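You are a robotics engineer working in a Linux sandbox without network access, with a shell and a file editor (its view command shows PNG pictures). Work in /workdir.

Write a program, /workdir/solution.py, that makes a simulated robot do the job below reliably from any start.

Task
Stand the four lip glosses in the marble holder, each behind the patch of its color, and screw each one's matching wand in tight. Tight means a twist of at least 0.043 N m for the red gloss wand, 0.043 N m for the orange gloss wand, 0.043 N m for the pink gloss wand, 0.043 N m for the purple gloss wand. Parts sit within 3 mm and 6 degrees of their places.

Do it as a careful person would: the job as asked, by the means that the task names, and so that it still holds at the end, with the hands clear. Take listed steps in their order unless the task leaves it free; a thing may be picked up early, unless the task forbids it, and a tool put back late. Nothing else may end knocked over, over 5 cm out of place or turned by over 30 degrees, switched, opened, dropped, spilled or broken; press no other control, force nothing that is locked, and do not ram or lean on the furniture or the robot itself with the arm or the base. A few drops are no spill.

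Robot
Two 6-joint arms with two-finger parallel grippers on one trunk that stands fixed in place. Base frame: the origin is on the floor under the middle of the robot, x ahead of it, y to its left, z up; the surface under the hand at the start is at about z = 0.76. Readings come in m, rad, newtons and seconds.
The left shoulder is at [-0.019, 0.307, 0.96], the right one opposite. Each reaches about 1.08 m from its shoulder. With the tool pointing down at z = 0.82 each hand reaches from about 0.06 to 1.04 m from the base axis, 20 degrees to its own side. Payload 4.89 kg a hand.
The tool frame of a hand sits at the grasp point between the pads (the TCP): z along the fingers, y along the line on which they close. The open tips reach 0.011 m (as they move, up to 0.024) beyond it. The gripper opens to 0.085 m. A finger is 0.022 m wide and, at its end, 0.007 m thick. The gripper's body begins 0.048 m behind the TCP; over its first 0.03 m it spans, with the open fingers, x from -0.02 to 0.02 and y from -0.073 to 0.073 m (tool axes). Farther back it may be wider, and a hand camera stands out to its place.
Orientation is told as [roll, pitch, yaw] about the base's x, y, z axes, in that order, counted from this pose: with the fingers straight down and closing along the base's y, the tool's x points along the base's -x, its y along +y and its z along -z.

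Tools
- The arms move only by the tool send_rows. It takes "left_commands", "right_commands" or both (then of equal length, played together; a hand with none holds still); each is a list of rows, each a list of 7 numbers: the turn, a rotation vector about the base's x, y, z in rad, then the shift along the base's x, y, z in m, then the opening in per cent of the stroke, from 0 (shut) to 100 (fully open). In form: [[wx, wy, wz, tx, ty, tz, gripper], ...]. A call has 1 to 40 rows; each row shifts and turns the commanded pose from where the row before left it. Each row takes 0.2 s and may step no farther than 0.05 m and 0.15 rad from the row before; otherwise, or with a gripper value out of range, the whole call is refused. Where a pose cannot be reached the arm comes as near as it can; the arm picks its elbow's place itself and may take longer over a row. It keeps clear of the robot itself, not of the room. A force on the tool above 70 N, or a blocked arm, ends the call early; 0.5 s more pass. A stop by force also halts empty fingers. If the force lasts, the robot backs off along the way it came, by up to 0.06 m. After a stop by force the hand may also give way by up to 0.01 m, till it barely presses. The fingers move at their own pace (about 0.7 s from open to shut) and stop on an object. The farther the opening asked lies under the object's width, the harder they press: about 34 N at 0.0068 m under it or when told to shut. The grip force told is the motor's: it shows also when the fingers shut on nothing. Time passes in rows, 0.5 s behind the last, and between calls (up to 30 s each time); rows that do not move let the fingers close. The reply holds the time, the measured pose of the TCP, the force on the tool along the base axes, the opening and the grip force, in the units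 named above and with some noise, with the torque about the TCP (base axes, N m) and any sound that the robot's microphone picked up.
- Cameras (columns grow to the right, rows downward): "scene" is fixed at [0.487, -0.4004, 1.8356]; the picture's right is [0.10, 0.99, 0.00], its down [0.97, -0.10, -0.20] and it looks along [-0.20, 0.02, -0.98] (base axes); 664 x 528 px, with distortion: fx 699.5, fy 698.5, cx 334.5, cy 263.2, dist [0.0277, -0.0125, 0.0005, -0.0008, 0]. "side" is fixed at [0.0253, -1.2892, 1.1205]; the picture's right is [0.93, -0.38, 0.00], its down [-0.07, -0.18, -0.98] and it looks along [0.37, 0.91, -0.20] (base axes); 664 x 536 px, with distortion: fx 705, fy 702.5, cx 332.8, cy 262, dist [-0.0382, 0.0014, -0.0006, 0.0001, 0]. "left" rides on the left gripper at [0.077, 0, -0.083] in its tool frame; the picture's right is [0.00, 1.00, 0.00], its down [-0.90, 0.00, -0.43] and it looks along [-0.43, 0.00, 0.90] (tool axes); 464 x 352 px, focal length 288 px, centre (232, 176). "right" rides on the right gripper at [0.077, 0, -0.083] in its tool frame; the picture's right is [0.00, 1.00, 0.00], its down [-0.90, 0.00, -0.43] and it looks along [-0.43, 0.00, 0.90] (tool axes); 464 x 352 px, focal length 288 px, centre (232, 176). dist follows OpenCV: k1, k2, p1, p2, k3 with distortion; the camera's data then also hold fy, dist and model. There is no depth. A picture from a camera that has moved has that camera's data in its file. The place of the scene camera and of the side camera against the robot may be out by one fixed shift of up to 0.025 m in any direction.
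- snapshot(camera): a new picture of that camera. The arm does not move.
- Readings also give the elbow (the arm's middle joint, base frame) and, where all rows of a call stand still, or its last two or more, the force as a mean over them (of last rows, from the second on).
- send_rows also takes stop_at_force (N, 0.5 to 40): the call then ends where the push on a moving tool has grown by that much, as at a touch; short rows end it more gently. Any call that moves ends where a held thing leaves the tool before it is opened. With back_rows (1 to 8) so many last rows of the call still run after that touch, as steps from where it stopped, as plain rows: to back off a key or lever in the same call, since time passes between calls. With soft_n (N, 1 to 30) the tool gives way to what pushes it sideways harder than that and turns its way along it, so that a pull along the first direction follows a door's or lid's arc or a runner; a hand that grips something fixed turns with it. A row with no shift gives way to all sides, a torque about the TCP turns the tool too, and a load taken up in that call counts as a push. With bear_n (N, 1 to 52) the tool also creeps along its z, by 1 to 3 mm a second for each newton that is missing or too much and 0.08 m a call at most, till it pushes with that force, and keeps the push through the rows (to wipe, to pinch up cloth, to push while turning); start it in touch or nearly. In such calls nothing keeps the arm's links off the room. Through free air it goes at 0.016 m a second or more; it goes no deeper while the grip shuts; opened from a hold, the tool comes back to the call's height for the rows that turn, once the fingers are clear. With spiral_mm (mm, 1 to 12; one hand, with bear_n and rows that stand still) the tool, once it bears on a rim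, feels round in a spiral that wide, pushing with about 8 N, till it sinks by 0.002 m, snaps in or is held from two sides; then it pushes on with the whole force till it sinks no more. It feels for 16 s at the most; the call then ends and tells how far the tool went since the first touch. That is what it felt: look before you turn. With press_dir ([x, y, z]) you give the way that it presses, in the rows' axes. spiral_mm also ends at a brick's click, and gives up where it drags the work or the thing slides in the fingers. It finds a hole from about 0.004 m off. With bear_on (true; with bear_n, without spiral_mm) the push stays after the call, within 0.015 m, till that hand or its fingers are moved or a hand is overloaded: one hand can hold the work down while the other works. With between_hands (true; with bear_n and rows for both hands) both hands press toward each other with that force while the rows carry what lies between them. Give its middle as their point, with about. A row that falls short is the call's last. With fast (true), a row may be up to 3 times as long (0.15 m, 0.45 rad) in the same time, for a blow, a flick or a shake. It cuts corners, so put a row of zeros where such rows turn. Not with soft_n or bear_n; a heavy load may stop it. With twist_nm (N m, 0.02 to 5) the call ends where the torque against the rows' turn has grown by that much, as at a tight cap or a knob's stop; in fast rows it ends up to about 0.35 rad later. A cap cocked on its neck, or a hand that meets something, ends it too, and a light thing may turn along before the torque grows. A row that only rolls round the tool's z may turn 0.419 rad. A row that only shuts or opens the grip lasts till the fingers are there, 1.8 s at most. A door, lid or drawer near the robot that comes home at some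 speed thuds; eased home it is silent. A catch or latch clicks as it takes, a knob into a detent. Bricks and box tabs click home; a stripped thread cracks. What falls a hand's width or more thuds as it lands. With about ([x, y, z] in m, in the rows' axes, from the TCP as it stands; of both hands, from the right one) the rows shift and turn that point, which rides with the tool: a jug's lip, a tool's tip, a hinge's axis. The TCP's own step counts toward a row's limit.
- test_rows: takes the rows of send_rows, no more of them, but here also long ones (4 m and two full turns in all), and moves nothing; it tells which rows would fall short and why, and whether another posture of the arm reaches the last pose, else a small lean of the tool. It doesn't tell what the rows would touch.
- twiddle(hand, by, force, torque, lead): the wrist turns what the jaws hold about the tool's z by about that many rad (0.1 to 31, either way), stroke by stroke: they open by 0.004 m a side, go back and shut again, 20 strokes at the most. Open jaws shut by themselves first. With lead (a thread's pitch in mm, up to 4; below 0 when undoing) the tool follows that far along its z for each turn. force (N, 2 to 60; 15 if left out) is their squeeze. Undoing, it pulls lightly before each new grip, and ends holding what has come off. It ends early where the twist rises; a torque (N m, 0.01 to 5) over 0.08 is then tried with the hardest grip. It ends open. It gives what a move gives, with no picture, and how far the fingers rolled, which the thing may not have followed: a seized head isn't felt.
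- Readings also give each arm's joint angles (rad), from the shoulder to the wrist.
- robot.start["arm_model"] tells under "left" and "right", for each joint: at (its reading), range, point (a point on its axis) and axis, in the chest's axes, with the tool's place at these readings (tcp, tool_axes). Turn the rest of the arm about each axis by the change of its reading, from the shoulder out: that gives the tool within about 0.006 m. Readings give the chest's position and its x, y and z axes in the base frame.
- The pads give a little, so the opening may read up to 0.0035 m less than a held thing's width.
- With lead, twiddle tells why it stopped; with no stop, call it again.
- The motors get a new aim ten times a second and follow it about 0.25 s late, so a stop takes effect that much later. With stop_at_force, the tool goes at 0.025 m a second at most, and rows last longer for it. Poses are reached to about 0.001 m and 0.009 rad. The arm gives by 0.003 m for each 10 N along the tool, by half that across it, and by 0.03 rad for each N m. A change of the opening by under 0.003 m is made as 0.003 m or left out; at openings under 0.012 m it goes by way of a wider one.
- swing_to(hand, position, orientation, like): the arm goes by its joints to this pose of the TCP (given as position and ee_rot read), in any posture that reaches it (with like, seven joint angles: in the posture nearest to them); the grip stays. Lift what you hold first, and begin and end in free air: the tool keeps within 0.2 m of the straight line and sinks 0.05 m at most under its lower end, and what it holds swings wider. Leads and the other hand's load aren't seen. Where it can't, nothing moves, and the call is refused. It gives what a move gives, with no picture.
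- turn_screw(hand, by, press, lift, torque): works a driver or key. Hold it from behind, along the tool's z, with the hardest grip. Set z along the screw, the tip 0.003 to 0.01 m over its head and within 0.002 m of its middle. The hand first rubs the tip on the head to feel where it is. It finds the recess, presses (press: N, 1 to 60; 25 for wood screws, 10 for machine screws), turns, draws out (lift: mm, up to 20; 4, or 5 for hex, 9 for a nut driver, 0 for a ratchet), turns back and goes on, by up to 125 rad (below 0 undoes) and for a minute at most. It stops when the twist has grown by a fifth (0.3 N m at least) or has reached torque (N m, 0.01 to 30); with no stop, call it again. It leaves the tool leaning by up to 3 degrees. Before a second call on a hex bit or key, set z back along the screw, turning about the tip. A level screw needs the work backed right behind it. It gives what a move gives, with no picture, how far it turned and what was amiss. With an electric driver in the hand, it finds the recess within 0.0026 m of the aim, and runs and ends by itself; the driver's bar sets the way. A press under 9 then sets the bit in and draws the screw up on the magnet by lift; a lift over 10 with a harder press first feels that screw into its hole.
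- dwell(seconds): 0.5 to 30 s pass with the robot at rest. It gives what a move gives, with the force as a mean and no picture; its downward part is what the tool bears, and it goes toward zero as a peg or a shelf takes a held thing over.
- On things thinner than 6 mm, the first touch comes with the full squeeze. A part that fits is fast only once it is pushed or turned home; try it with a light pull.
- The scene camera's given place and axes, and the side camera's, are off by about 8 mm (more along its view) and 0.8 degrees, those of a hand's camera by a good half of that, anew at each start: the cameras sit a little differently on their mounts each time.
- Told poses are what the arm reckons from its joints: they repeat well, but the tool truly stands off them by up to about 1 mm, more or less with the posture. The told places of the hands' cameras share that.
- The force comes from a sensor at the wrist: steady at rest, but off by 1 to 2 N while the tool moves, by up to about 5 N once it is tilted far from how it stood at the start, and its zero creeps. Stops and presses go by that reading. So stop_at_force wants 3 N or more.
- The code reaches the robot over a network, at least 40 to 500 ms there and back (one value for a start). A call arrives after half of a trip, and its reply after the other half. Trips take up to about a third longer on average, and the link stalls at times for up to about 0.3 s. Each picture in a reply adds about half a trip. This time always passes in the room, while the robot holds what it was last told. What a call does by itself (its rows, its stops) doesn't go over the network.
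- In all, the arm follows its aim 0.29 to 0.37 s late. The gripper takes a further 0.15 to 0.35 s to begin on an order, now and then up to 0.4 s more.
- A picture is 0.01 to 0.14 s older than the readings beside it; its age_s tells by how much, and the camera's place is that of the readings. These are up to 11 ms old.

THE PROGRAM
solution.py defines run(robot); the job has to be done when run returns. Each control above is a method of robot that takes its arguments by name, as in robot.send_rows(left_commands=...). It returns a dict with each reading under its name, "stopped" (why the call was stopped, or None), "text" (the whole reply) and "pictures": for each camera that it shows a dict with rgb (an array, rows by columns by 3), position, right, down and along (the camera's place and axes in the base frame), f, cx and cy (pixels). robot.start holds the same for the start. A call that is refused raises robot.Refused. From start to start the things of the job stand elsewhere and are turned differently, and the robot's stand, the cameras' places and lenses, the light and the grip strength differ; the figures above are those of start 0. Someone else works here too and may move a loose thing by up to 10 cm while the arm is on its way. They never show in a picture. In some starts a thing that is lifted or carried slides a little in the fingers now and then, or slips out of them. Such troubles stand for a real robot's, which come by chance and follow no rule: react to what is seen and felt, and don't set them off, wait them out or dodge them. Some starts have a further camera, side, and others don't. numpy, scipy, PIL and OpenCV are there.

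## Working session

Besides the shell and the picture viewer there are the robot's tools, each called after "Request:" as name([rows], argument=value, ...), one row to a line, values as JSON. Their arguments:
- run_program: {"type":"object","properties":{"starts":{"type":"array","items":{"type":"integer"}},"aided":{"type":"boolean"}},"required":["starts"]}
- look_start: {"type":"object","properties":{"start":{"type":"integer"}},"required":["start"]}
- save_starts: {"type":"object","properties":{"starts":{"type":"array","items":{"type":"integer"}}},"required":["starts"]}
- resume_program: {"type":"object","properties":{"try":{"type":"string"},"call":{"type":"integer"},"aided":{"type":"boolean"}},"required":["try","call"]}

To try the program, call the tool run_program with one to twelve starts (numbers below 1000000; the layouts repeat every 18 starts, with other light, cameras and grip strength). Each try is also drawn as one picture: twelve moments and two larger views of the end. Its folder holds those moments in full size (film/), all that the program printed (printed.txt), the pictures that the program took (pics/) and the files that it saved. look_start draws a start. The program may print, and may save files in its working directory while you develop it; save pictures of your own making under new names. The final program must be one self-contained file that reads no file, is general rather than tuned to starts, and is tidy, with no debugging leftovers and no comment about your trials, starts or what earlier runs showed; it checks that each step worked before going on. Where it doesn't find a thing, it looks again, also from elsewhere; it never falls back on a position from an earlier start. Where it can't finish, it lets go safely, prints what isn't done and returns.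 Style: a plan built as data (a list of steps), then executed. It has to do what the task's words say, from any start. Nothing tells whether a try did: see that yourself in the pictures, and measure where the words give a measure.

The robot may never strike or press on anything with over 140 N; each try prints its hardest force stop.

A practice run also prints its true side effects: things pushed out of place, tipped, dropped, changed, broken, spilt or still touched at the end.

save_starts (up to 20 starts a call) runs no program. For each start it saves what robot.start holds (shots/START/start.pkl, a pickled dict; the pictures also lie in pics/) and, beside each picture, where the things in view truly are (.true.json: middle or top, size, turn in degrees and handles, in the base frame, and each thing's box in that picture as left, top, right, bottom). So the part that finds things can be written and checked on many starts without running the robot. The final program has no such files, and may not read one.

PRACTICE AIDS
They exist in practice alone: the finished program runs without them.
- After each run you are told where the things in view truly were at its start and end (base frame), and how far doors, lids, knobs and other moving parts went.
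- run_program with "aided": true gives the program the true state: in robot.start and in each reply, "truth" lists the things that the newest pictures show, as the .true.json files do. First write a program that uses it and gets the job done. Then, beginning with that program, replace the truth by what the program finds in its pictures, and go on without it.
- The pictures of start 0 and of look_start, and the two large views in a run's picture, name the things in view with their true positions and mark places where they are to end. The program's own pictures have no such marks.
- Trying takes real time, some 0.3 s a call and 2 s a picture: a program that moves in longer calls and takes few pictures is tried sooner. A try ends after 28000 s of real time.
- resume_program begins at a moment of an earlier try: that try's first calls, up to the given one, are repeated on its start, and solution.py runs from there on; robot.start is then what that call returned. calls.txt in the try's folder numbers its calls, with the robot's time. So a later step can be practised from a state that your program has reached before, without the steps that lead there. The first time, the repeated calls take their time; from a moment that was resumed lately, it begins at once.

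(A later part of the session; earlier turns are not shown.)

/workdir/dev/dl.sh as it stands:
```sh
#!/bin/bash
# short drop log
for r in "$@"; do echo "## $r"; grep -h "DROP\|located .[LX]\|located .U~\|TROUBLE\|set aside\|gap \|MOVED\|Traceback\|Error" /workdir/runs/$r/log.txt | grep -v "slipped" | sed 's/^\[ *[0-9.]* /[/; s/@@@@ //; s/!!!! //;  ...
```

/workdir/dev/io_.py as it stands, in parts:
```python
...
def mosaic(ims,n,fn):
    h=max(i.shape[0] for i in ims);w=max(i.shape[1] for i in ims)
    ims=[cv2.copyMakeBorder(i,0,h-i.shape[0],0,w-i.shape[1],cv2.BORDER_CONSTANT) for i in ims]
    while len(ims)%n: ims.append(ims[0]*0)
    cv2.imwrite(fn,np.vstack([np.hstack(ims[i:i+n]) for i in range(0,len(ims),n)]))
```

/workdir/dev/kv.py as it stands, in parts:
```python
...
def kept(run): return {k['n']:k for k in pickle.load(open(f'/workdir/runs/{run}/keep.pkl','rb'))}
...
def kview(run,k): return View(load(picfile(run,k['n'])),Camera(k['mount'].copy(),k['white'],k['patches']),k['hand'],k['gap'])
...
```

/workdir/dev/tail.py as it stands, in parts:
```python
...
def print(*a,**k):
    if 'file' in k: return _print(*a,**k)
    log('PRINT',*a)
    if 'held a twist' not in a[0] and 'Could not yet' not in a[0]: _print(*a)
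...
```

```bash
cd /workdir; cat src/g_job.py
```

```text
# ---------------------------------------------------------------------------------- the steps

class Job:
    """The steps of the plan, and the looking and handling that they are made of."""

    def __init__(self, robot):
        self.robot, self.bench = robot, Bench()
        self.arms = Arm(robot, "right"), Arm(robot, "left")  # the second only does what the first cannot
        self.unsearched, self.taken_from = [], None
        self.twists, self.jammed, self.looked_over = {}, set(), False

    @property
    def floor(self):
        return self.bench.table + TRAVEL_HEIGHT

    def use(self, arm):
        """Work with this arm from now on, with the other one out of the way."""
        if arm is not self.arm:
            self.arm.park(self.floor)
            self.arm = arm
        if arm.camera.patches is None and not self.calibrate():
            raise Trouble(f"the {arm.name} camera does not show the holder")
        return arm

    # ------------------------------------------------------------------ looking

    def look_at(self, target, distance, turn):
        """A view of a point with the arm in use."""
        arm, hand = self.arm, self.bench.viewpoint(self.arm, target, distance, turn)
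        if hand is None:
            raise Trouble("no pose of the arm gives a view of the place")
        if not arm.held:
            arm.opening = FULL_OPENING
        arm.travel(hand, self.floor)
        return arm.look()

    def views_of(self, target, distance, turns):
        """Views of a point with the first arm that gets them all; none if neither does."""
        for arm in self.arms:
            if all(self.bench.viewpoint(arm, target, distance, turn) is not None for turn in turns):
                self.use(arm)
                return [self.look_at(target, distance, turn) for turn in turns]
        return []

    def holder_clues(self):
        """Rough poses of the holder: from the scene camera, with the arms moved aside, then from a hand."""
        headings, middle = np.radians(np.arange(0, 360, 7.5)), np.array([0.65, -0.2, TABLE_Z + HOLDER_SIZE[2]])
        for aside in (None, (0.25, -0.3, 0.2), (0.25, 0.2, 0.2)):
            if aside:
                self.arm.travel(pose(self.arm.root + np.multiply(aside, (1, self.arm.side, 1))), self.floor)
            picture = self.robot.snapshot(camera="scene")["pictures"]["scene"]
            yield guess_holder(View(picture, Camera()), middle, 0.5, headings, 0.003)
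        for offset in ((0.35, 0.3), (0.35, -0.05), (0.5, 0.3), (0.5, -0.05)):
            self.arm.travel(pose(self.arm.root + (offset[0], offset[1] * self.arm.side, 0.22)), self.floor)
            yield guess_holder(self.arm.look(), middle, 0.5, headings, 0.003)

    def find_holder(self):
        self.arms[1].park(self.floor)
        for score, guess in self.holder_clues():
            if score > 0.62:
                self.bench.holder = guess
                if self.calibrate():
                    return
        raise Trouble("no picture shows the holder")

    def sight_holder(self):
        """Find the holder around where it was last seen; returns whether it is there."""
        last = self.bench.holder
        for yaw, distance in ((0.0, 0.30), (0.8, 0.36), (-0.8, 0.42)):
            view = self.look_at(last[:3, 3], distance, (yaw, 0.1, 0))
            score, rough = guess_holder(view, last[:3, 3], 0.14, heading(last) + np.radians(np.arange(-48, 49, 4)))
            holder, support = fit_edges([view], rough, [0.004, 0.004, 0, 0, 0, 0.05], holder_outline(), (4, 2, 1.5))
            if score > 0.45 and support > 0.4:
                self.bench.holder = holder
                return True
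        return False

    def calibrate(self):
        """Look at the holder from all round, to learn its pose, how the camera sits and the patches' colours."""
        if not self.sight_holder():
            return False
        bench, camera, views = self.bench, self.arm.camera, []
        for turn in ((0, 0, 0), (0.3, -0.3, 0), (1.4, 0, 0), (-0.6, 0, 0.3), (-1.9, 0, 0)):
            views.append(self.look_at(bench.holder[:3, 3], 0.25 if views else 0.21, turn))
            start = raised(bench.holder, TABLE_Z - bench.table)
            holder, support = fit_edges(views, start, [0.01, 0.01, 0.002, 0, 0, 0.05],
                                        holder_outline(bench.blinds()), (6, 4, 2, 1.5), camera)
            bench.holder = holder
        if support < 0.7:
            camera.mount = np.zeros(6)
            return False
        bench.slots = read_patches(views[0], holder)
        return True

    def track_holder(self, view):
        """Bring the holder's pose up to date from a near view; returns whether it is about where it was."""
        bench, held = self.bench, self.arm.held
        blinds = bench.blinds() + (held.shape.boxes(view.hand @ held.frame) if held else [])
        holder, support = fit_edges([view], bench.holder, [0.003, 0.003, 0, 0, 0, 0.02],
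                                    holder_outline(blinds), (6, 3, 1.5))
        if support > 0.5 and patches_agree(view, holder, bench.slots, blinds):
            bench.holder = holder
            return True
        return False

    def find_holder_again(self):
        print("The holder is not where it was; looking for it.")
        if not self.sight_holder():
            raise Trouble("the holder is no longer to be seen")

    def refit(self, view, part, heights=(0,)):
        """A part's pose from one near view, if it is about where it was or this much higher; else None."""
        spread = [0.002, 0.002, 0, 0, 0, 0.1 * (part.shape is TUBE)] if part.upright else [0, 0.003, 0.003, 0.08, 0, 0]
        held = self.arm.held
        blinds = [holder_box(self.bench.holder), *self.bench.blinds(but=part)]
        blinds += held.shape.boxes(view.hand @ held.frame) if held else []
        fit = max((fit_part([view], part.shape, raised(part.frame, height), pose(part.shape.middle * UP), spread, blinds,
                            (6, 3, 1.5)) for height in heights), key=lambda fit: fit.support)
        if fit.support > 0.45 and apart(fit.middle, part.middle) < 0.006:
            return replace(part, frame=fit.frame, support=fit.support)
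        return None

    def search(self, middle):
        if views := self.views_of(middle, 0.35, ((0, 0.2, 0), (0.9, -0.05, 0))):
            self.bench.observe(views, middle, 0.22)

    def search_from(self, place):
        """Line up the places to search for what is missing, nearest to this one first."""
        grid = [carry(self.bench.holder, (x, y, 0)) for x in (-0.14, 0.08) for y in (-0.36, -0.18, 0, 0.18, 0.36)]
        self.unsearched = [np.append(place[:2], self.bench.holder[2, 3])]
        self.unsearched += sorted(grid, key=lambda spot: apart(spot, place))

    def survey(self):
        for side in (0.15, -0.2):
            self.search(carry(self.bench.holder, (-0.04, side, 0)))
        self.search_from(self.bench.holder[:3, 3])

    def inspect(self, part):
        """Take a close look at a part; one that rests oddly gets a third view, from the side."""
        turns = ((0, 0.28, 0), (0, -0.12, 0), (0, 0.15, 0.4))[:2 if part.upright and part.doubt < 0.05 else 3]
        if views := self.views_of(part.middle + part.shape.half * UP * part.upright, 0.175, turns):
            self.bench.observe(views, part.middle, 0.07, close=True)
        else:
            self.bench.loose.remove(part)

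    def locate(self, shape, colour):
        """The part of this shape and colour, named only after a close look at all of its kind."""
        while True:
            named = self.bench.named(shape)
            unchecked = [part for part in named.values() if not part.checked]
            complete = len(named) == len(self.bench.wanted(shape))
            if unchecked:
                self.inspect(min(unchecked, key=lambda part: apart(part.middle, self.arm.hand[:3, 3])))
            elif not complete and self.unsearched:
                self.search(self.unsearched.pop(0))
            elif colour in named and (complete or list(HUES)[named[colour].misfits.argmin()] == colour):
                return named[colour]
            else:
                self.search_from(self.bench.holder[:3, 3])
                raise Trouble(f"no picture shows the {colour} {shape.name}")

    # ------------------------------------------------------------------ handling

    def come_down_on(self, part, stance, hold, heights=(0,), follow=True):
        """Bring the open fingers round a part, following it if it is seen a little off; returns it as seen."""
        arm, self.looked_over = self.arm, False
        arm.opening = stance.opening
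        hand = part.frame @ stance.turn @ hold
        height = max(0.045, self.floor - 0.035 - arm.lowest(hand))
        arm.travel(raised(hand, height), self.floor)
        seen = self.refit(arm.look(), part, heights)
        if seen is None:
            part.checked = False
            self.search_from(part.middle)
            raise Trouble(f"the {part.shape.name} is not where it was seen")
        if follow:
            hand = seen.frame @ stance.turn @ hold
        arm.move(raised(hand, height))
        if arm.lower_by(height, 5.0) or np.linalg.norm((arm.hand - hand)[:3, 3]) > 0.004:
            part.checked = False
            arm.avoided.append(hand)
            raise Trouble(f"the fingers did not get down round the {part.shape.name}")
        return seen

    def take(self, part, transfer):
        arm, grip = self.use(transfer.arm), transfer.grip
        seen = self.come_down_on(part, transfer.take, grip.hold)
        arm.set_fingers(grip.width - 0.009)
        part.checked = False
        if abs(arm.gap - grip.width) > 0.0035:
            raise Trouble(f"the fingers shut to {arm.gap * 1000:.0f} mm, not on a {part.shape.name}")
        # The pads centre the part and square it to themselves; what it is off by along them remains.
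        off = inverse(arm.hand) @ seen.frame @ transfer.take.turn @ grip.hold
        off = pose(off[:3, 3] * (1, 0, 1), (0, np.arctan2(off[0, 2], off[2, 2]), 0))
        self.bench.loose.remove(part)
        arm.held, self.taken_from = replace(part, frame=off @ inverse(grip.hold)), arm.aim

    def carry_to(self, hand):
        """Carry the held part to over this pose of the hand, just high enough to pass what is on the way."""
        arm = self.arm
        way = np.linspace(arm.hand[:3, 3], hand[:3, 3], 12)
        tops = [max(box.corners[:, 2].max() for box in part.boxes) for part in self.bench.parts()
                if apart(way, part.middle).min() < 0.05 or arm.hand[2, 2] < 0.95]
        floor = max([self.bench.table + TUBE.length, *tops]) + 0.016
        arm.travel(arm.above(hand, floor), floor)

    def sight_place(self, colour, taken):
        """From one view: where the held part sits in the hand, and the frame that it is to go to, or None."""
        arm, view = self.arm, self.arm.look()
        arm.held = find_held(view, taken)
        if arm.held.support < 0.35:
            raise Trouble(f"the picture does not show how the {taken.shape.name} sits in the fingers")
        if not self.track_holder(view):
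            return None
        tube = Part(TUBE, self.bench.place(TUBE, colour))
        if taken.shape is TUBE:
            return tube.frame
        if (tube := self.refit(view, tube)) is None:
            raise Trouble(f"the picture does not show the {colour} lip gloss in its pocket")
        return raised(tube.frame, WAND_RESTING)

    def insert(self, colour, stance):
        """Carry the held part over its hole, line it up by eye and lower it by feel until it is seated."""
        arm, taken = self.arm, self.arm.held
        depth = POCKET_DEPTH if taken.shape is TUBE else TUBE.length - WAND_RESTING

        def height_over(place):
            return (arm.hand @ arm.held.frame - place)[2, 3]

        def hand_for(place, height, nudge=(0, 0)):
            return raised(place, height) @ stance.turn @ pose((*nudge, 0)) @ inverse(arm.held.frame)

        def line_up():
            for _ in range(3):
                if (place := self.sight_place(colour, taken)) is None:
                    raise Trouble("the holder is not where it was a moment ago")
                miss = apart((arm.hand @ arm.held.frame)[:3, 3], place[:3, 3])
                arm.move(hand_for(place, max(height_over(place), depth + 0.004)))
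                if miss < 0.0008:
                    break
            return place

        for _ in range(3):
            self.carry_to(hand_for(self.bench.place(taken.shape, colour), depth + 0.015))
            if (place := self.sight_place(colour, taken)) is not None:
                break
            self.find_holder_again()
        else:
            raise Trouble("the holder does not show from over its pocket")
        arm.move(hand_for(place, max(height_over(place), depth + 0.01)))
        touched = arm.lower_by(height_over(place) - depth - 0.006)
        for nudge in PROBES:
            if touched:
                arm.move(raised(arm.aim, 0.006))
            if any(nudge):
                arm.move(hand_for(place, height_over(place), nudge))
            else:
                place = line_up()
            touched = arm.lower_by(height_over(place) + 0.008)
            if height_over(place) < depth / 2:
                return
        arm.avoided.append(arm.aim)
        raise Trouble(f"the {taken.shape.name} meets the rim and does not go in")

    def put_down(self, hand):
        """Lower the held part by feel to where this pose of the hand has it rest, and let go."""
        arm = self.arm
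        self.carry_to(hand)
        arm.lower_by(arm.aim[2, 3] - hand[2, 3] + 0.004)
        self.bench.loose.append(replace(arm.held, frame=arm.hand @ arm.held.frame, doubt=0.0, checked=False))
        arm.let_go(self.floor)

    def bring(self, shape, colour):
        """Put a tube into its pocket, or a wand into its tube, and see that it is there."""
        bench = self.bench
        for _ in range(3):
            part = self.locate(shape, colour)
            if bench.in_place(part, colour):
                return bench.settle(part, colour)
            place = bench.place(shape, colour)
            transfer = bench.next_transfer(self.arms, part, place)
            self.take(part, transfer)
            if transfer.target is place:
                break
            self.put_down(transfer.target @ transfer.put.turn @ inverse(self.arm.held.frame))
        else:
            raise Trouble(f"the {colour} {shape.name} does not come to rest where it can be taken")
        self.insert(colour, transfer.put)
        self.arm.let_go(self.floor)
        self.taken_from, part.frame = None, bench.place(shape, colour)
        seen = self.refit(self.arm.look(), part, WAND_HEIGHTS if shape is WAND else (0,))
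        if seen is None:
            bench.loose.append(part)
            raise Trouble(f"the picture does not show the {colour} {shape.name} in its place")
        bench.settle(seen, colour)

    def twiddle(self, angle, **options):
        arm = self.arm
        arm.note(self.robot.twiddle(hand=arm.name, by=angle, force=15, lead=float(np.sign(angle)) * THREAD_PITCH,
                                    **options))
        arm.aim = arm.hand

    def feel_twist(self):
        """Grip the wand and turn it on in small steps; returns the twist that it holds against."""
        arm = self.arm
        arm.set_fingers(2 * WAND.radius - 0.005)
        at_rest, twist = arm.twist, 0.0
        for _ in range(6):
            arm.send([arm.aim @ pose(turn=-0.06 * UP)] * 3)
            twist = arm.twist - at_rest
            if twist >= TIGHT_TWIST:
                arm.send([arm.aim @ pose(turn=0.09 * UP)])
                break
        arm.set_fingers(0.028)
        return twist

    def tighten(self, colour):
        """Screw a wand in about its tube's axis until it holds the twist. One that jammed is first eased back."""
        bench = self.bench
        wand, hold = Part(WAND, raised(bench.holder @ bench.placed[TUBE, colour], WAND_RESTING)), pose((0, 0, 0.080))
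        obstacles = [box for box in bench.obstacles() if apart(box.frame[:3, 3], wand.middle) > 0.007]
        for arm in self.arms:
            if stance := bench.stance(arm, wand, hold, (0.032,), obstacles):
                break
        else:
            raise Trouble(f"neither hand gets squarely over the {colour} gloss wand")
        self.use(arm)
        try:
            self.come_down_on(wand, stance, hold, WAND_HEIGHTS, follow=False)
        except Trouble:
            self.look_over()
            raise
        if colour in self.jammed:
            self.jammed.remove(colour)
            self.twiddle(-3)
        for _ in range(3):
            self.twiddle(16, torque=0.08)
            if (twist := self.feel_twist()) >= TIGHT_TWIST:
                self.twists[colour] = twist
                return arm.let_go(self.floor)
        raise Trouble(f"the {colour} gloss wand turns on with a twist of only {twist:.3f} N m")

    def look_over(self):
        """Look at the holder; forget whatever it does not show in its place, or screwed all the way down."""
        bench = self.bench
        self.use(self.arms[0])
        for _ in range(2):
            if self.track_holder(view := self.look_at(bench.holder[:3, 3] + 0.04 * UP, 0.22, (0, -0.25, 0))):
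                break
            self.find_holder_again()
        for shape, colour in list(bench.placed):
            part = Part(shape, bench.place(shape, colour))
            if not self.refit(view, part, WAND_HEIGHTS if shape is WAND else (0,)):
                print(f"The {colour} {shape.name} does not show in its place.")
                del bench.placed[shape, colour]
                self.twists.pop(colour, None)
                self.search_from(part.middle)
        for colour in list(self.twists):
            if (gap := self.gap_under_cap(view, colour)) > 0.0035:
                print(f"The {colour} gloss wand is stuck {gap * 1000:.0f} mm short of home.")
                del self.twists[colour]
                self.jammed.add(colour)
        self.looked_over = True

    def gap_under_cap(self, view, colour):
        """How far a wand stands above where it would be when screwed home, from an oblique view."""
        tube = Part(TUBE, self.bench.place(TUBE, colour))
        home = raised((self.refit(view, tube) or tube).frame, WAND_RESTING + WAND_HEIGHTS[0])
        blinds = self.bench.blinds(but=Part(WAND, home))
        fits = [fit_part([view], WAND, raised(home, height), pose(), [0.0002, 0.0002, 0.003, 0, 0, 0], blinds)
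                for height in (0, 0.004, 0.008)]
        return (max(fits, key=lambda fit: fit.support).frame - home)[2, 3]

    def make_safe(self):
        """After trouble: put back what is held, open the fingers and rise clear."""
        arm, lost = self.arm, self.arm.hand[:3, 3]
        try:
            if arm.held:
                self.put_down(self.taken_from)
        finally:
            arm.let_go(self.floor)
            if self.taken_from is not None:
                self.search_from(lost)
                self.taken_from = None
```

```bash
cd /workdir; N=70 bash dev/dl.sh 018_start1; cat dev/tail.py; cat dev/drop.py
```

```text
## 018_start1
[#21 c46] DROP T red at [ 0.504 -0.373  0.891] foot 0.832
[#29 c68] DROP T orange at [ 0.499 -0.276  0.916] foot 0.856
[#38 c99] DROP T pink at [ 0.468 -0.36   0.916] foot 0.856
[#47 c130] DROP T purple at [ 0.397 -0.342  0.917] foot 0.856
[#52 c143] located lX~* [0.4257, -0.3545, 0.7872] s0.78 m1.07 purple+0.69 axis [ 0.74 -0.05  0.67] TRUE ([0.428, -0.352, 0.789], 47) uv [-0.062  0.09  -0.008]
[#52 c143] TROUBLE the fingers have no room round the T, or its place is not free
[#52 c145] located lX~* [0.4257, -0.3545, 0.7872] s0.78 m1.07 purple+0.69 axis [ 0.74 -0.05  0.67] TRUE ([0.428, -0.352, 0.789], 47) uv [-0.062  0.09  -0.008]
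[#52 c145] TROUBLE the fingers have no room round the T, or its place is not free
[#52 c147] located lX~* [0.4257, -0.3545, 0.7872] s0.78 m1.07 purple+0.69 axis [ 0.74 -0.05  0.67] TRUE ([0.428, -0.352, 0.789], 47) uv [-0.062  0.09  -0.008]
[#52 c147] TROUBLE the fingers have no room round the T, or its place is not free
[#52 c149] located lX~* [0.4257, -0.3545, 0.7872] s0.78 m1.07 purple+0.69 axis [ 0.74 -0.05  0.67] TRUE ([0.428, -0.352, 0.789], 47) uv [-0.062  0.09  -0.008]
[#52 c149] TROUBLE the fingers have no room round the T, or its place is not free
[#52 c151] located lX~* [0.4257, -0.3545, 0.7872] s0.78 m1.07 purple+0.69 axis [ 0.74 -0.05  0.67] TRUE ([0.428, -0.352, 0.789], 47) uv [-0.062  0.09  -0.008]
[#52 c151] TROUBLE the fingers have no room round the T, or its place is not free
[#52 c153] located lX~* [0.4257, -0.3545, 0.7872] s0.78 m1.07 purple+0.69 axis [ 0.74 -0.05  0.67] TRUE ([0.428, -0.352, 0.789], 47) uv [-0.062  0.09  -0.008]
[#52 c153] TROUBLE the fingers have no room round the T, or its place is not free
[#52 c155] located lX~* [0.4257, -0.3545, 0.7872] s0.78 m1.07 purple+0.69 axis [ 0.74 -0.05  0.67] TRUE ([0.428, -0.352, 0.789], 47) uv [-0.062  0.09  -0.008]
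[#52 c155] TROUBLE the fingers have no room round the T, or its place is not free
[#62 c181] DROP W red at [ 0.504 -0.372  0.918] foot 0.846
[#68 c209] DROP W orange at [ 0.399 -0.69   0.916] foot 0.845
[#79 c254] DROP W pink at [ 0.504 -0.464  0.945] foot 0.874
[#85 c278]    gap red 2.2
[#85 c278]    gap orange -2.4
[#85 c278]    gap pink 1.3


# ================= DEV LOGGING
import time as _time, pickle as _pickle, traceback as _tb
_LOG=open('log.txt','w'); _S=dict(t=0,n=0,truth={},job=None,calls=0); _KEEP=[]
def log(*a): print(f"[{_S['t']:6.1f} #{_S['n']} c{_S['calls']}]",*a,file=_LOG,flush=True)
def mm(x): return np.round(np.asarray(x)*1e3,1).tolist()
def pd(p):
    if p is None: return None
    s=f"{p.shape.name[0]}{'U' if p.upright else 'L' if p.lying else 'X'}{'~' if p.doubt else ''}{'*' if p.checked else ''} {np.round(p.middle,4).tolist()} s{p.support:.2f} m{p.merit:.2f}"
    if p.misfits is not None: s+=f" {list(HUES)[p.misfits.argmin()]}+{np.diff(np.sort(p.misfits))[0]:.2f}"
    return s
class _R:
    def __init__(s,r): s._r=r; s.start=r.start; s.Refused=r.Refused
    def __getattr__(s,k):
        f=getattr(s._r,k)
        def g(**kw):
            r=f(**kw); _S['calls']+=1; _S['t']=r.get('t',_S['t'])
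            if k=='snapshot': _S['n']+=1
            for t in r.get('truth',[]):
                o=_S['truth'].get(t['name'])
                if o and 'gloss' not in t['name'] and 'hair' not in t['name'] and np.linalg.norm(np.subtract(t['centre'],o['centre']))>0.0025: log('!! MOVED',t['name'],o['centre'],t['centre'])
                _S['truth'][t['name']]=t
            if k!='snapshot':
                e=[l for l in r['text'].split('\n') if not l.startswith(('left_','chest','right_','t:')) and 'joints allow' not in l]
                h=kw.get('hand') or ('left' if 'left_commands' in kw else 'right')
                if e: log('   ',k,h,r[h+'_position'],r[h+'_ft_force'],r[h+'_finger_gap'],' '.join(e).replace('the force on the tool changed by as much as was asked','touch').split('; the commanded')[0][:160])
            return r
        return g
def _wrap(cls,name,after,before=None):
    f=getattr(cls,name) if cls else globals()[name]
    def g(*a,**k):
        if before: before(*a,**k)
        t0=_time.process_time(); r=f(*a,**k)
        if after: after(r,_time.process_time()-t0,*a,**k)
        return r
    if cls: setattr(cls,name,g)
    else: globals()[name]=g
def _obs(r,dt,b,views,middle,radius,close=False):
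    log('observe',np.round(middle,3),radius,f'{dt:.1f}s',len(views))
    for p in b.loose:
        if apart(p.middle,middle)<(0.03 if close else radius): log('      ',pd(p))
_wrap(Bench,'observe',_obs)
_wrap(Bench,'next_transfer',lambda r,dt,b,arms,p,t: log('transfer' if r.target is t else '== set aside',r and (r.arm.name,round(float(r.cost),2),'lean',round(float(np.arctan2(r.grip.hold[0,2],r.grip.hold[2,2])),2),mm(r.grip.hold[:3,3]),mm(r.grip.width),mm(r.take.opening),round(float(r.take.cost),2),round(float(r.put.cost),2)),f'{dt:.1f}s'))
_wrap(None,'guess_holder',lambda r,dt,*a,**k: log('guess',round(float(r[0]),2),np.round(r[1][:3,3],3),round(np.degrees(heading(r[1])),1),f'{dt:.1f}s'))
def _fe(r,dt,*a,**k): _S['sup']=r[1]
_wrap(None,'fit_edges',_fe)
_wrap(Job,'calibrate',lambda r,dt,j: log('calibrate',j.arm.name,r,round(_S['sup'],2),mm(j.arm.camera.mount),mm(j.bench.holder[:3,3]),round(np.degrees(heading(j.bench.holder)),1)))
_wrap(Job,'track_holder',lambda r,dt,j,v: log('   holder',r,round(_S['sup'],2),mm(j.bench.holder[:3,3]),round(np.degrees(heading(j.bench.holder)),1)))
_wrap(Job,'refit',lambda r,dt,j,v,p,*a: log('   refit',p.shape.name,round(_S['sup'],2),r and mm(r.middle-p.middle)))
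_wrap(None,'find_held',lambda r,dt,v,h: log('   held',round(r.support,2),'foot',mm(r.frame[:3,3]),'d',mm((r.frame-h.frame)[:3,3]),'tilt',np.round(r.axis[:2],3),f'{dt:.1f}s'))
_wrap(Job,'sight_place',lambda r,dt,j,c,t: log('   miss',r is not None and mm(((j.arm.hand@j.arm.held.frame-r)[:3,3])@j.bench.holder[:3,:3])))
_wrap(Job,'gap_under_cap',lambda r,dt,j,v,c: log('   gap',c,mm(r)))
_wrap(Job,'feel_twist',lambda r,dt,j: log('   twist',round(r,3)))
_wrap(Job,'bring',None,lambda j,s,c: log('==== bring',s.name,c))
_wrap(Job,'tighten',None,lambda j,c: log('==== tighten',c))
_wrap(Job,'look_over',None,lambda j: log('==== look over'))
_attempt=attempt
def attempt(action):
    def act():
        try: action()
        except Trouble: raise
        except Exception: log(_tb.format_exc()); raise
    r=_attempt(act)
    if r: log('!!!! TROUBLE',r)
    return r
def _look(r,dt,a):
    j=_S['job']; _KEEP.append(dict(n=_S['n'],arm=a.name,hand=a.hand,gap=a.gap,mount=a.camera.mount.copy(),white=a.camera.white,patches=a.camera.patches,holder=j.bench.holder,
        held=a.held and (a.held.shape.name,a.held.frame,a.held.support),truth=dict(_S['truth']),placed={(s.name,c):f for (s,c),f in j.bench.placed.items()},loose=[(p.shape.name,p.frame,p.merit,p.checked) for p in j.bench.loose]))
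_wrap(Arm,'look',_look)
_wrap(Job,'__init__',lambda r,dt,j,robot: _S.update(job=j))
_print=print
def print(*a,**k):
    if 'file' in k: return _print(*a,**k)
    log('PRINT',*a)
    if 'held a twist' not in a[0] and 'Could not yet' not in a[0]: _print(*a)
_run=run
def run(robot):
    try: _run(_R(robot))
    except Exception: log(_tb.format_exc()); raise
    finally: _pickle.dump(_KEEP,open('keep.pkl','wb'))

# ================= DEV: practice drops made by opening the fingers
_DROP=dict(fuse=None,rng=None,seen={},p={'lip gloss':0.75,'gloss wand':0.9})
_take=Job.take
def _t(self,part,transfer):
    _take(self,part,transfer)
    D=_DROP
    if D['rng'] is None: D['rng']=np.random.default_rng(int(_time.time()*1000)%2**31)
    key=(part.shape.name,_S.get('colour'))
    D['fuse']=None
    if key not in D['seen'] and D['rng'].random()<D['p'][part.shape.name]: D['fuse']=int(D['rng'].integers(1,17))
    D['seen'][key]=1
Job.take=_t
_wrap(Job,'bring',None,lambda j,s,c: _S.update(colour=c))
_send=Arm.send
def _s(self,path,**o):
    D=_DROP
    if not self.held or D['fuse'] is None: return _send(self,path,**o)
    if D['fuse']>=len(path): D['fuse']-=len(path); return _send(self,path,**o)
    k=D['fuse']; D['fuse']=None; path=(list(path)+[path[-1]]*3)[:k+3]
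    rows=[[*Rotation.from_matrix(b[:3,:3]@a[:3,:3].T).as_rotvec().tolist(),*(b-a)[:3,3].tolist(),float(100*(self.opening if i<k else self.gap+0.004)/FULL_OPENING)] for i,(a,b) in enumerate(zip([self.aim,*path],path))]
    log('@@@@ DROP',self.held.shape.name,_S.get('colour'),'at',np.round(path[k][:3,3],3),'foot',np.round((path[k]@self.held.frame)[2,3],3))
    held,self.held=self.held,None
    r=self.robot.send_rows(**{f'{self.name}_commands':rows}); self.aim=path[-1]; self.note(r)
    raise Trouble(f'the {held.shape.name} slipped out of the fingers')
Arm.send=_s
def _loc(r,dt,j,s,c):
    t=_S['truth'].get(f'{c} {s.name}')
    log('located',pd(r),'axis',np.round(r.axis,2),'TRUE',t and (t['centre'],t['tilt']),'uv',t and np.round(carry(inverse(j.bench.holder),t['centre']),3))
_wrap(Job,'locate',_loc)
```

```bash
cd /workdir; ls runs/018_start1 runs/018_start1/pics | head -30; cat dev/kv.py; cat dev/sh.py; grep -n "#4[7-9]\|#5[0-2] c14[0-4]" runs/018_start1/log.txt | cut -c1-200 | head -50
```

```text
runs/018_start1:
calls.txt
film
film.png
keep.pkl
log.txt
pics
printed.txt
solution.py

runs/018_start1/pics:
000_left.json
000_left.png
000_right.json
000_right.png
000_scene.json
000_scene.png
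000_side.json
000_side.png
002_scene.json
002_scene.png
004_right.json
004_right.png
007_right.json
007_right.png
009_right.json
009_right.png
012_right.json
012_right.png
015_right.json
from prog import *; from io_ import *
import os
SH={s.name:s for s in (TUBE,WAND)}
def kept(run): return {k['n']:k for k in pickle.load(open(f'/workdir/runs/{run}/keep.pkl','rb'))}
def picfile(run,n):
    fs=sorted(glob.glob(f'/workdir/runs/{run}/pics/*.png'),key=lambda f:int(os.path.basename(f).split('_')[0])); fs=[f for f in fs if not os.path.basename(f).startswith('000_')]
    return fs[n-1]
def kview(run,k): return View(load(picfile(run,k['n'])),Camera(k['mount'].copy(),k['white'],k['patches']),k['hand'],k['gap'])
def overlay(v,parts,S=4,box=None,extra=(),H=None):
    im=cv2.resize(np.clip(v.rgb[:,:,::-1],0,255).astype(np.uint8),None,fx=S,fy=S,interpolation=cv2.INTER_CUBIC)
    segs=[carry(p.frame,p.shape.outline(extra)(v,p.frame)) for p in parts]
    if H is not None: segs.append(carry(H,holder_outline([b for p in parts for b in p.boxes])(v,H)))
    for k,sg in enumerate(segs):
        for a,b in (v.project(sg)+0.5)*S: cv2.line(im,tuple(a.astype(int)),tuple(b.astype(int)),[(0,255,0),(255,255,0),(0,255,255),(255,0,255)][k%4],1)
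    if box: im=im[box[1]*S:box[3]*S,box[0]*S:box[2]*S]
    return im
import sys
from ev import *
ims=[]
for a in sys.argv[1:]:
    run,n=a.split(':'); c=[c for c in cases(run) if c[1]==int(n)][0]; k,views,known=setup(c)
    found=find_parts(views,[TUBE,WAND][sum(s=='lip gloss' for s,_ in k['placed'])==4:],k['holder'],SLOTS,c[2],c[3],known)
    print(a,[(p.shape.name,np.round(p.middle,3).tolist(),np.round(p.axis,2).tolist(),round(float(p.support),2),round(float(p.merit),2)) for p in found])
    for v in views[:2]:
        claim_known(v,k['holder'],SLOTS,known)
        u=v.project(c[2]).astype(int); x=int(np.clip(u[0]-70,0,464-140)); y=int(np.clip(u[1]-60,0,352-120)); box=(x,y,x+140,y+120)
        im=overlay(v,found,S=3,box=box); ims.append(im)
        t=np.dstack([v.tint*v.unclaimed]*2+[v.tint*v.unclaimed+0.3*(1-v.unclaimed)])
        ims.append(cv2.resize((t*255).astype(np.uint8)[y:y+120,x:x+140],None,fx=3,fy=3,interpolation=cv2.INTER_NEAREST))
mosaic(ims,4,'/tmp/a.png')
96:[ 221.8 #47 c127]    refit lip gloss 0.7 [0.7, -0.1, 0.0]
97:[ 227.7 #47 c130] @@@@ DROP lip gloss purple at [ 0.397 -0.342  0.917] foot 0.856
98:[ 230.0 #47 c131]     send_rows right [0.4318, -0.3986, 0.9168] [-0.5, -1.3, 0.0] 0.0224 heard: thud
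99:[ 230.0 #47 c131] !!!! TROUBLE the lip gloss slipped out of the fingers
100:[ 230.0 #47 c131] PRINT Could not yet stand the purple lip gloss behind its patch: the lip gloss slipped out of the fingers.
101:[ 232.4 #47 c133] ==== bring lip gloss purple
102:[ 238.5 #49 c137] observe [ 0.432 -0.399  0.797] 0.22 3.8s 2
103:[ 238.5 #49 c137]        lX~ [0.4246, -0.3546, 0.7861] s0.78 m1.08 purple+0.63
104:[ 250.3 #52 c143] observe [ 0.425 -0.355  0.786] 0.07 3.4s 3
105:[ 250.3 #52 c143]        lX~* [0.4257, -0.3545, 0.7872] s0.78 m1.07 purple+0.69
106:[ 250.3 #52 c143] located lX~* [0.4257, -0.3545, 0.7872] s0.78 m1.07 purple+0.69 axis [ 0.74 -0.05  0.67] TRUE ([0.428, -0.352, 0.789], 47) uv [-0.062  0.09  -0.008]
107:[ 250.3 #52 c143] !!!! TROUBLE the fingers have no room round the lip gloss, or its place is not free
108:[ 250.3 #52 c143] PRINT Could not yet stand the purple lip gloss behind its patch: the fingers have no room round the lip gloss, or its place is not free.
```

```bash
cd /workdir; N=50 bash dev/dl.sh 018_start5 018_start7 018_start8 018_start11 | cut -c1-150
```

```text
## 018_start5
[#20 c43] DROP T red at [ 0.606 -0.372  0.906] foot 0.847
[#25 c59] DROP T orange at [ 0.605 -0.418  0.916] foot 0.856
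[#30 c72] located lL* [0.5933, -0.392, 0.8061] s0.75 m1.20 orange+0.88 axis [-0.7   0.72  0.  ] TRUE ([0.589, -0.388, 0.805], 90) uv [-0.002  0.053  0
[#30 c72] == set aside ('right', 0.59, 'lean', 1.57, [9.9, -0.0, 34.5], 69.0, 85.0, 0.07, 0.02) 0.1s
[#34 c87] located lL* [0.4512, -0.4018, 0.7705] s0.85 m1.32 orange+0.81 axis [-0.  1.  0.] TRUE ([0.45, -0.396, 0.769], 90) uv [-0.141  0.045 -0.029]
[#41 c110] DROP T pink at [ 0.605 -0.464  0.916] foot 0.856
[#46 c123] located lL* [0.6056, -0.4425, 0.8054] s0.83 m1.32 pink+0.66 axis [ 0.01  1.   -0.01] TRUE ([0.604, -0.437, 0.805], 90) uv [0.013 0.004 0.00
[#51 c143] DROP T purple at [ 0.497 -0.275  0.916] foot 0.856
[#59 c169] located lL* [0.4886, -0.4047, 0.77] s0.77 m1.25 orange+0.82 axis [ 0.1  1.  -0. ] TRUE ([0.488, -0.399, 0.769], 90) uv [-0.103  0.042 -0.02
[#74 c209] DROP W red at [ 0.588 -0.596  0.931] foot 0.86
[#87 c238] located gL~* [0.5313, -0.5704, 0.771] s0.80 m1.20 red+0.42 axis [-0.19  0.98 -0.  ] TRUE ([0.534, -0.589, 0.77], 90) uv [-0.056 -0.148 -0.0
[#87 c238] == set aside ('right', 0.37, 'lean', 1.57, [15.8, 0.0, 58.8], 19.2, 38.2, 0.2, 0.17) 0.2s
[#91 c253] located gL~* [0.4489, -0.5634, 0.7716] s0.83 m1.36 red+0.77 axis [-0.71 -0.7  -0.  ] TRUE ([0.463, -0.547, 0.77], 90) uv [-0.127 -0.106 -0.
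[#99 c289] DROP W orange at [ 0.604 -0.418  0.954] foot 0.883
[#104 c302] located gL~* [0.4957, -0.4853, 0.7713] s0.75 m1.10 orange+0.89 axis [1.   0.06 0.03] TRUE ([0.474, -0.485, 0.77], 90) uv [-0.116 -0.044 -0
[#111 c319] TROUBLE the holder does not show from over its pocket
[#115 c336] DROP W pink at [ 0.605 -0.464  0.926] foot 0.856
[#121 c363] DROP W purple at [ 0.604 -0.51   0.954] foot 0.882
[#126 c376] located gL~* [0.6658, -0.4542, 0.7719] s0.72 m1.06 purple+0.10 axis [-0.36 -0.93 -0.01] TRUE ([0.672, -0.434, 0.77], 90) uv [ 0.081  0.007
[#126 c376] == set aside ('right', 0.63, 'lean', 1.97, [18.2, 0.0, 48.6], 19.2, 38.2, 0.31, 0.14) 0.4s
[#130 c391] located gL~* [0.4512, -0.4033, 0.7711] s0.81 m1.32 purple+0.82 axis [-0.71  0.71 -0.  ] TRUE ([0.465, -0.417, 0.77], 90) uv [-0.126  0.024
[#136 c420] located gL~* [0.4942, -0.4872, 0.7712] s0.74 m1.08 orange+0.93 axis [1.   0.05 0.03] TRUE ([0.473, -0.487, 0.77], 90) uv [-0.118 -0.046 -0
[#136 c420] == set aside ('right', 0.38, 'lean', -1.57, [-15.8, 0.0, 58.8], 19.2, 38.2, 0.09, 0.29) 0.2s
[#140 c435] located gL~* [0.4516, -0.4826, 0.7711] s0.78 m1.20 orange+0.51 axis [-0.71 -0.71  0.  ] TRUE ([0.465, -0.467, 0.77], 90) uv [-0.126 -0.026
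[#148 c467]    gap red 2.4
[#148 c467]    gap pink 0.8
[#148 c467]    gap purple 1.0
[#148 c467]    gap orange -1.6
## 018_start7
[#21 c46] DROP T red at [ 0.503 -0.421  0.882] foot 0.822
[#26 c62] DROP T orange at [ 0.476 -0.405  0.914] foot 0.856
[#35 c93] DROP T pink at [ 0.506 -0.444  0.915] foot 0.856
[#40 c106] located lL* [0.5586, -0.4556, 0.7692] s0.77 m1.25 pink+0.64 axis [ 0.42 -0.91  0.  ] TRUE ([0.561, -0.461, 0.769], 90) uv [ 0.072  0.029 -0
[#40 c106] == set aside ('right', 0.66, 'lean', -1.0, [-18.9, 0.0, 60.0], 17.5, 36.5, 0.23, 0.13) 0.0s
[#41 c111] TROUBLE the fingers shut to 9 mm, not on a T
[#50 c134] DROP T purple at [ 0.446 -0.523  0.906] foot 0.846
[#55 c147] located lL* [0.3984, -0.5155, 0.7699] s0.83 m1.26 purple+0.83 axis [-1.    0.06  0.01] TRUE ([0.395, -0.516, 0.769], 90) uv [-0.094 -0.026 
[#55 c147] == set aside ('right', 0.34, 'lean', 1.97, [19.2, 0.0, 25.3], 17.5, 36.5, 0.04, 0.14) 0.1s
[#59 c162] located lL* [0.3482, -0.5277, 0.7699] s0.79 m1.25 purple+0.83 axis [-0.71 -0.71 -0.  ] TRUE ([0.347, -0.532, 0.769], 90) uv [-0.142 -0.042 
[#63 c177] located lL* [0.6206, -0.5264, 0.7698] s0.75 m1.25 pink+0.63 axis [ 0.51 -0.86  0.  ] TRUE ([0.624, -0.531, 0.769], 90) uv [ 0.134 -0.041 -0
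[#63 c177] == set aside ('right', 0.51, 'lean', 1.97, [19.2, 0.0, 25.3], 17.5, 36.5, 0.21, 0.14) 0.1s
[#67 c192] located lL* [0.3478, -0.5304, 0.7696] s0.85 m1.32 pink+0.72 axis [-0.71 -0.71  0.  ] TRUE ([0.346, -0.534, 0.769], 90) uv [-0.144 -0.045 -0
[#82 c233] DROP W red at [ 0.477 -0.59   0.93 ] foot 0.859
[#87 c246] located gL~* [0.3285, -0.522, 0.7713] s0.84 m1.36 red+0.15 axis [-0.01  1.    0.  ] TRUE ([0.33, -0.543, 0.77], 90) uv [-0.159 -0.055 -0.02
[#87 c246] == set aside ('right', 0.75, 'lean', -1.57, [-25.3, 0.0, 59.0], 34.0, 53.0, 0.25, 0.0) 0.4s
[#91 c261] located gL~* [0.3498, -0.53, 0.7712] s0.82 m1.35 red+0.48 axis [-0. -1.  0.] TRUE ([0.351, -0.51, 0.77], 90) uv [-0.138 -0.022 -0.027]
[#98 c295] DROP W orange at [ 0.503 -0.467  0.954] foot 0.883
[#104 c323] DROP W pink at [ 0.5   -0.637  0.953] foot 0.883
[#109 c336] located gL~* [0.5317, -0.6083, 0.7711] s0.77 m1.22 pink+0.63 axis [ 0.52  0.86 -0.  ] TRUE ([0.522, -0.627, 0.77], 90) uv [ 0.033 -0.138 -
[#109 c336] == set aside ('right', 0.6, 'lean', 1.97, [18.2, 0.0, 43.2], 19.2, 38.2, 0.2, 0.14) 0.4s
[#113 c351] located gL~* [0.3488, -0.6091, 0.7708] s0.84 m1.37 pink+0.66 axis [-0.7  -0.72 -0.  ] TRUE ([0.365, -0.595, 0.77], 90) uv [-0.124 -0.106 -
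[#119 c382] DROP W purple at [ 0.504 -0.558  0.953] foot 0.882
[#125 c407]    gap red 1.7
[#125 c407]    gap orange 2.7
[#125 c407]    gap pink 0.0
[#125 c407]    gap purple 2.0
## 018_start8
[#20 c43] DROP T red at [ 0.553 -0.421  0.904] foot 0.845
[#26 c62] DROP T orange at [ 0.553 -0.467  0.906] foot 0.846
[#31 c78] DROP T pink at [ 0.553 -0.513  0.915] foot 0.855
[#36 c91] located lL* [0.5543, -0.5404, 0.8053] s0.80 m1.26 pink+0.65 axis [ 0.1 -1.   0. ] TRUE ([0.557, -0.545, 0.805], 90) uv [ 0.018 -0.055  0.009
[#37 c95] TROUBLE the fingers did not get down round the T
[#40 c103] TROUBLE the fingers have no room round the T, or its place is not free
[#40 c105] TROUBLE the fingers have no room round the T, or its place is not free
[#40 c107] located lL* [0.5546, -0.5403, 0.8049] s0.82 m1.28 pink+0.64 axis [ 0.1 -1.   0. ] TRUE ([0.557, -0.545, 0.805], 90) uv [ 0.018 -0.055  0.00
[#64 c190] DROP W orange at [ 0.552 -0.467  0.944] foot 0.872
[#70 c217] DROP W pink at [ 0.597 -0.661  0.952] foot 0.881
[#75 c230] located gL~* [0.7062, -0.5714, 0.7702] s0.81 m1.21 pink+0.61 axis [-0.11  0.99 -0.02] TRUE ([0.71, -0.592, 0.77], 90) uv [ 0.17  -0.104 -0.
[#75 c230] == set aside ('right', 0.82, 'lean', -1.57, [-25.3, 0.0, 59.0], 34.0, 53.0, 0.26, 0.06) 0.6s
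[#79 c245] located gL~* [0.3968, -0.5694, 0.7704] s0.79 m1.27 pink+0.49 axis [-0.69 -0.73 -0.01] TRUE ([0.413, -0.555, 0.77], 90) uv [-0.126 -0.064 -0
[#91 c303]    gap red -0.0
[#91 c303]    gap orange 1.2
[#91 c303]    gap pink 0.9
[#91 c303]    gap purple 0.8
## 018_start11
[#24 c58] DROP T orange at [0.758 0.096 0.915] foot 0.856
[#47 c127] DROP W red at [0.725 0.129 0.926] foot 0.855
[#53 c155] DROP W orange at [0.759 0.096 0.953] foot 0.882
[#58 c168] TROUBLE the W is not where it was seen
[#61 c179] DROP W pink at [0.791 0.064 0.954] foot 0.882
[#66 c192] located gL~* [0.7782, -0.0458, 0.7706] s0.70 m1.10 pink+0.69 axis [ 0.09 -1.   -0.  ] TRUE ([0.78, -0.065, 0.77], 90) uv [-0.085 -0.106 -0.
[#66 c192] == set aside ('right', 0.27, 'lean', 1.57, [15.8, 0.0, 64.2], 19.2, 38.2, 0.14, 0.1) 0.2s
[#70 c207] located gL~* [0.7033, -0.0509, 0.7703] s0.63 m1.13 pink+0.63 axis [ 0.73  0.68 -0.  ] TRUE ([0.687, -0.064, 0.77], 90) uv [-0.15  -0.039 -0
[#70 c207] == set aside ('right', 0.44, 'lean', -1.57, [-15.8, 0.0, 58.8], 19.2, 38.2, 0.08, 0.36) 0.2s
[#74 c222] located gL~* [0.6957, -0.0588, 0.7705] s0.66 m1.19 pink+0.69 axis [-0.71 -0.71 -0.  ] TRUE ([0.71, -0.044, 0.77], 90) uv [-0.119 -0.042 -0.
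[#83 c251] DROP W purple at [0.822 0.032 0.906] foot 0.836
[#100 c304] TROUBLE the fingers shut to 10 mm, not on a W
[#107 c320] located gL~* [0.8149, 0.1546, 0.771] s0.81 m1.20 orange+0.77 axis [-0.51 -0.86 -0.01] TRUE ([0.825, 0.173, 0.77], 90) uv [ 0.116  0.028 -0
[#107 c320] == set aside ('right', 0.72, 'lean', -1.17, [-18.2, 0.0, 58.0], 19.2, 38.2, 0.27, 0.26) 0.2s
[#113 c338] located gL~* [0.7288, -0.0814, 0.7704] s0.76 m1.24 pink+0.59 axis [-0.31  0.95  0.  ] TRUE ([0.734, -0.1, 0.77], 90) uv [-0.143 -0.098 -0.
[#119 c367] located gX~* [0.8112, 0.1384, 0.7782] s0.76 m0.94 orange+0.21 axis [ 0.33  0.84 -0.44] TRUE ([0.805, 0.122, 0.785], 115) uv [ 0.066  0.008
[#119 c367] == set aside ('right', 0.97, 'lean', 2.37, [16.6, 0.0, 61.0], 19.2, 38.2, 0.42, 0.13) 0.2s
[#120 c371] TROUBLE the fingers did not get down round the W
[#123 c379] located gX~* [0.8117, 0.1381, 0.7782] s0.79 m0.97 orange+0.35 axis [ 0.32  0.84 -0.43] TRUE ([0.805, 0.122, 0.785], 115) uv [ 0.066  0.008
[#123 c379] == set aside ('right', 1.29, 'lean', 2.37, [16.6, 0.0, 33.8], 19.2, 38.2, 0.62, 0.13) 0.2s
[#127 c395] located gL~* [0.6643, -0.0304, 0.7711] s0.80 m1.27 orange+0.82 axis [-0.01 -1.    0.  ] TRUE ([0.664, -0.009, 0.77], 90) uv [-0.127  0.015
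[#133 c424]    gap red -0.7
[#133 c424]    gap purple 0.6
[#133 c424]    gap pink -1.2
[#133 c424]    gap orange 0.4
```

```bash
cd /workdir/dev; python3 - <<'E'
from kv import *
K=kept('018_start1')
ims=[]
for n in (48,50,51,52):
    v=kview('018_start1',K[n]); ims.append(cv2.resize(np.clip(v.rgb[:,:,::-1],0,255).astype(np.uint8),None,fx=1.5,fy=1.5))
mosaic(ims,2,'/tmp/a.png')
k=K[52]; print(k['placed'].keys()); print(k['holder'])
for l in k['loose']: print(l[0],np.round(l[1][:3,3],3),l[2:])
E
```

```text
dict_keys([('lip gloss', 'red'), ('lip gloss', 'orange'), ('lip gloss', 'pink')])
[[ 0.99999899  0.00142257  0.          0.48964219]
 [-0.00142257  0.99999899  0.         -0.44236863]
 [ 0.          0.          1.          0.79721957]
 [ 0.          0.          0.          1.        ]]
gloss wand [ 0.478 -0.661  0.771] (np.float64(1.2202348958531637), False)
gloss wand [ 0.399 -0.691  0.771] (np.float64(1.198670527694853), False)
gloss wand [ 0.439 -0.676  0.771] (np.float64(1.1878286113628422), False)
gloss wand [ 0.517 -0.647  0.771] (np.float64(0.9642701964576998), False)
lip gloss [ 0.404 -0.352  0.764] (np.float64(1.076469693419543), False)
```

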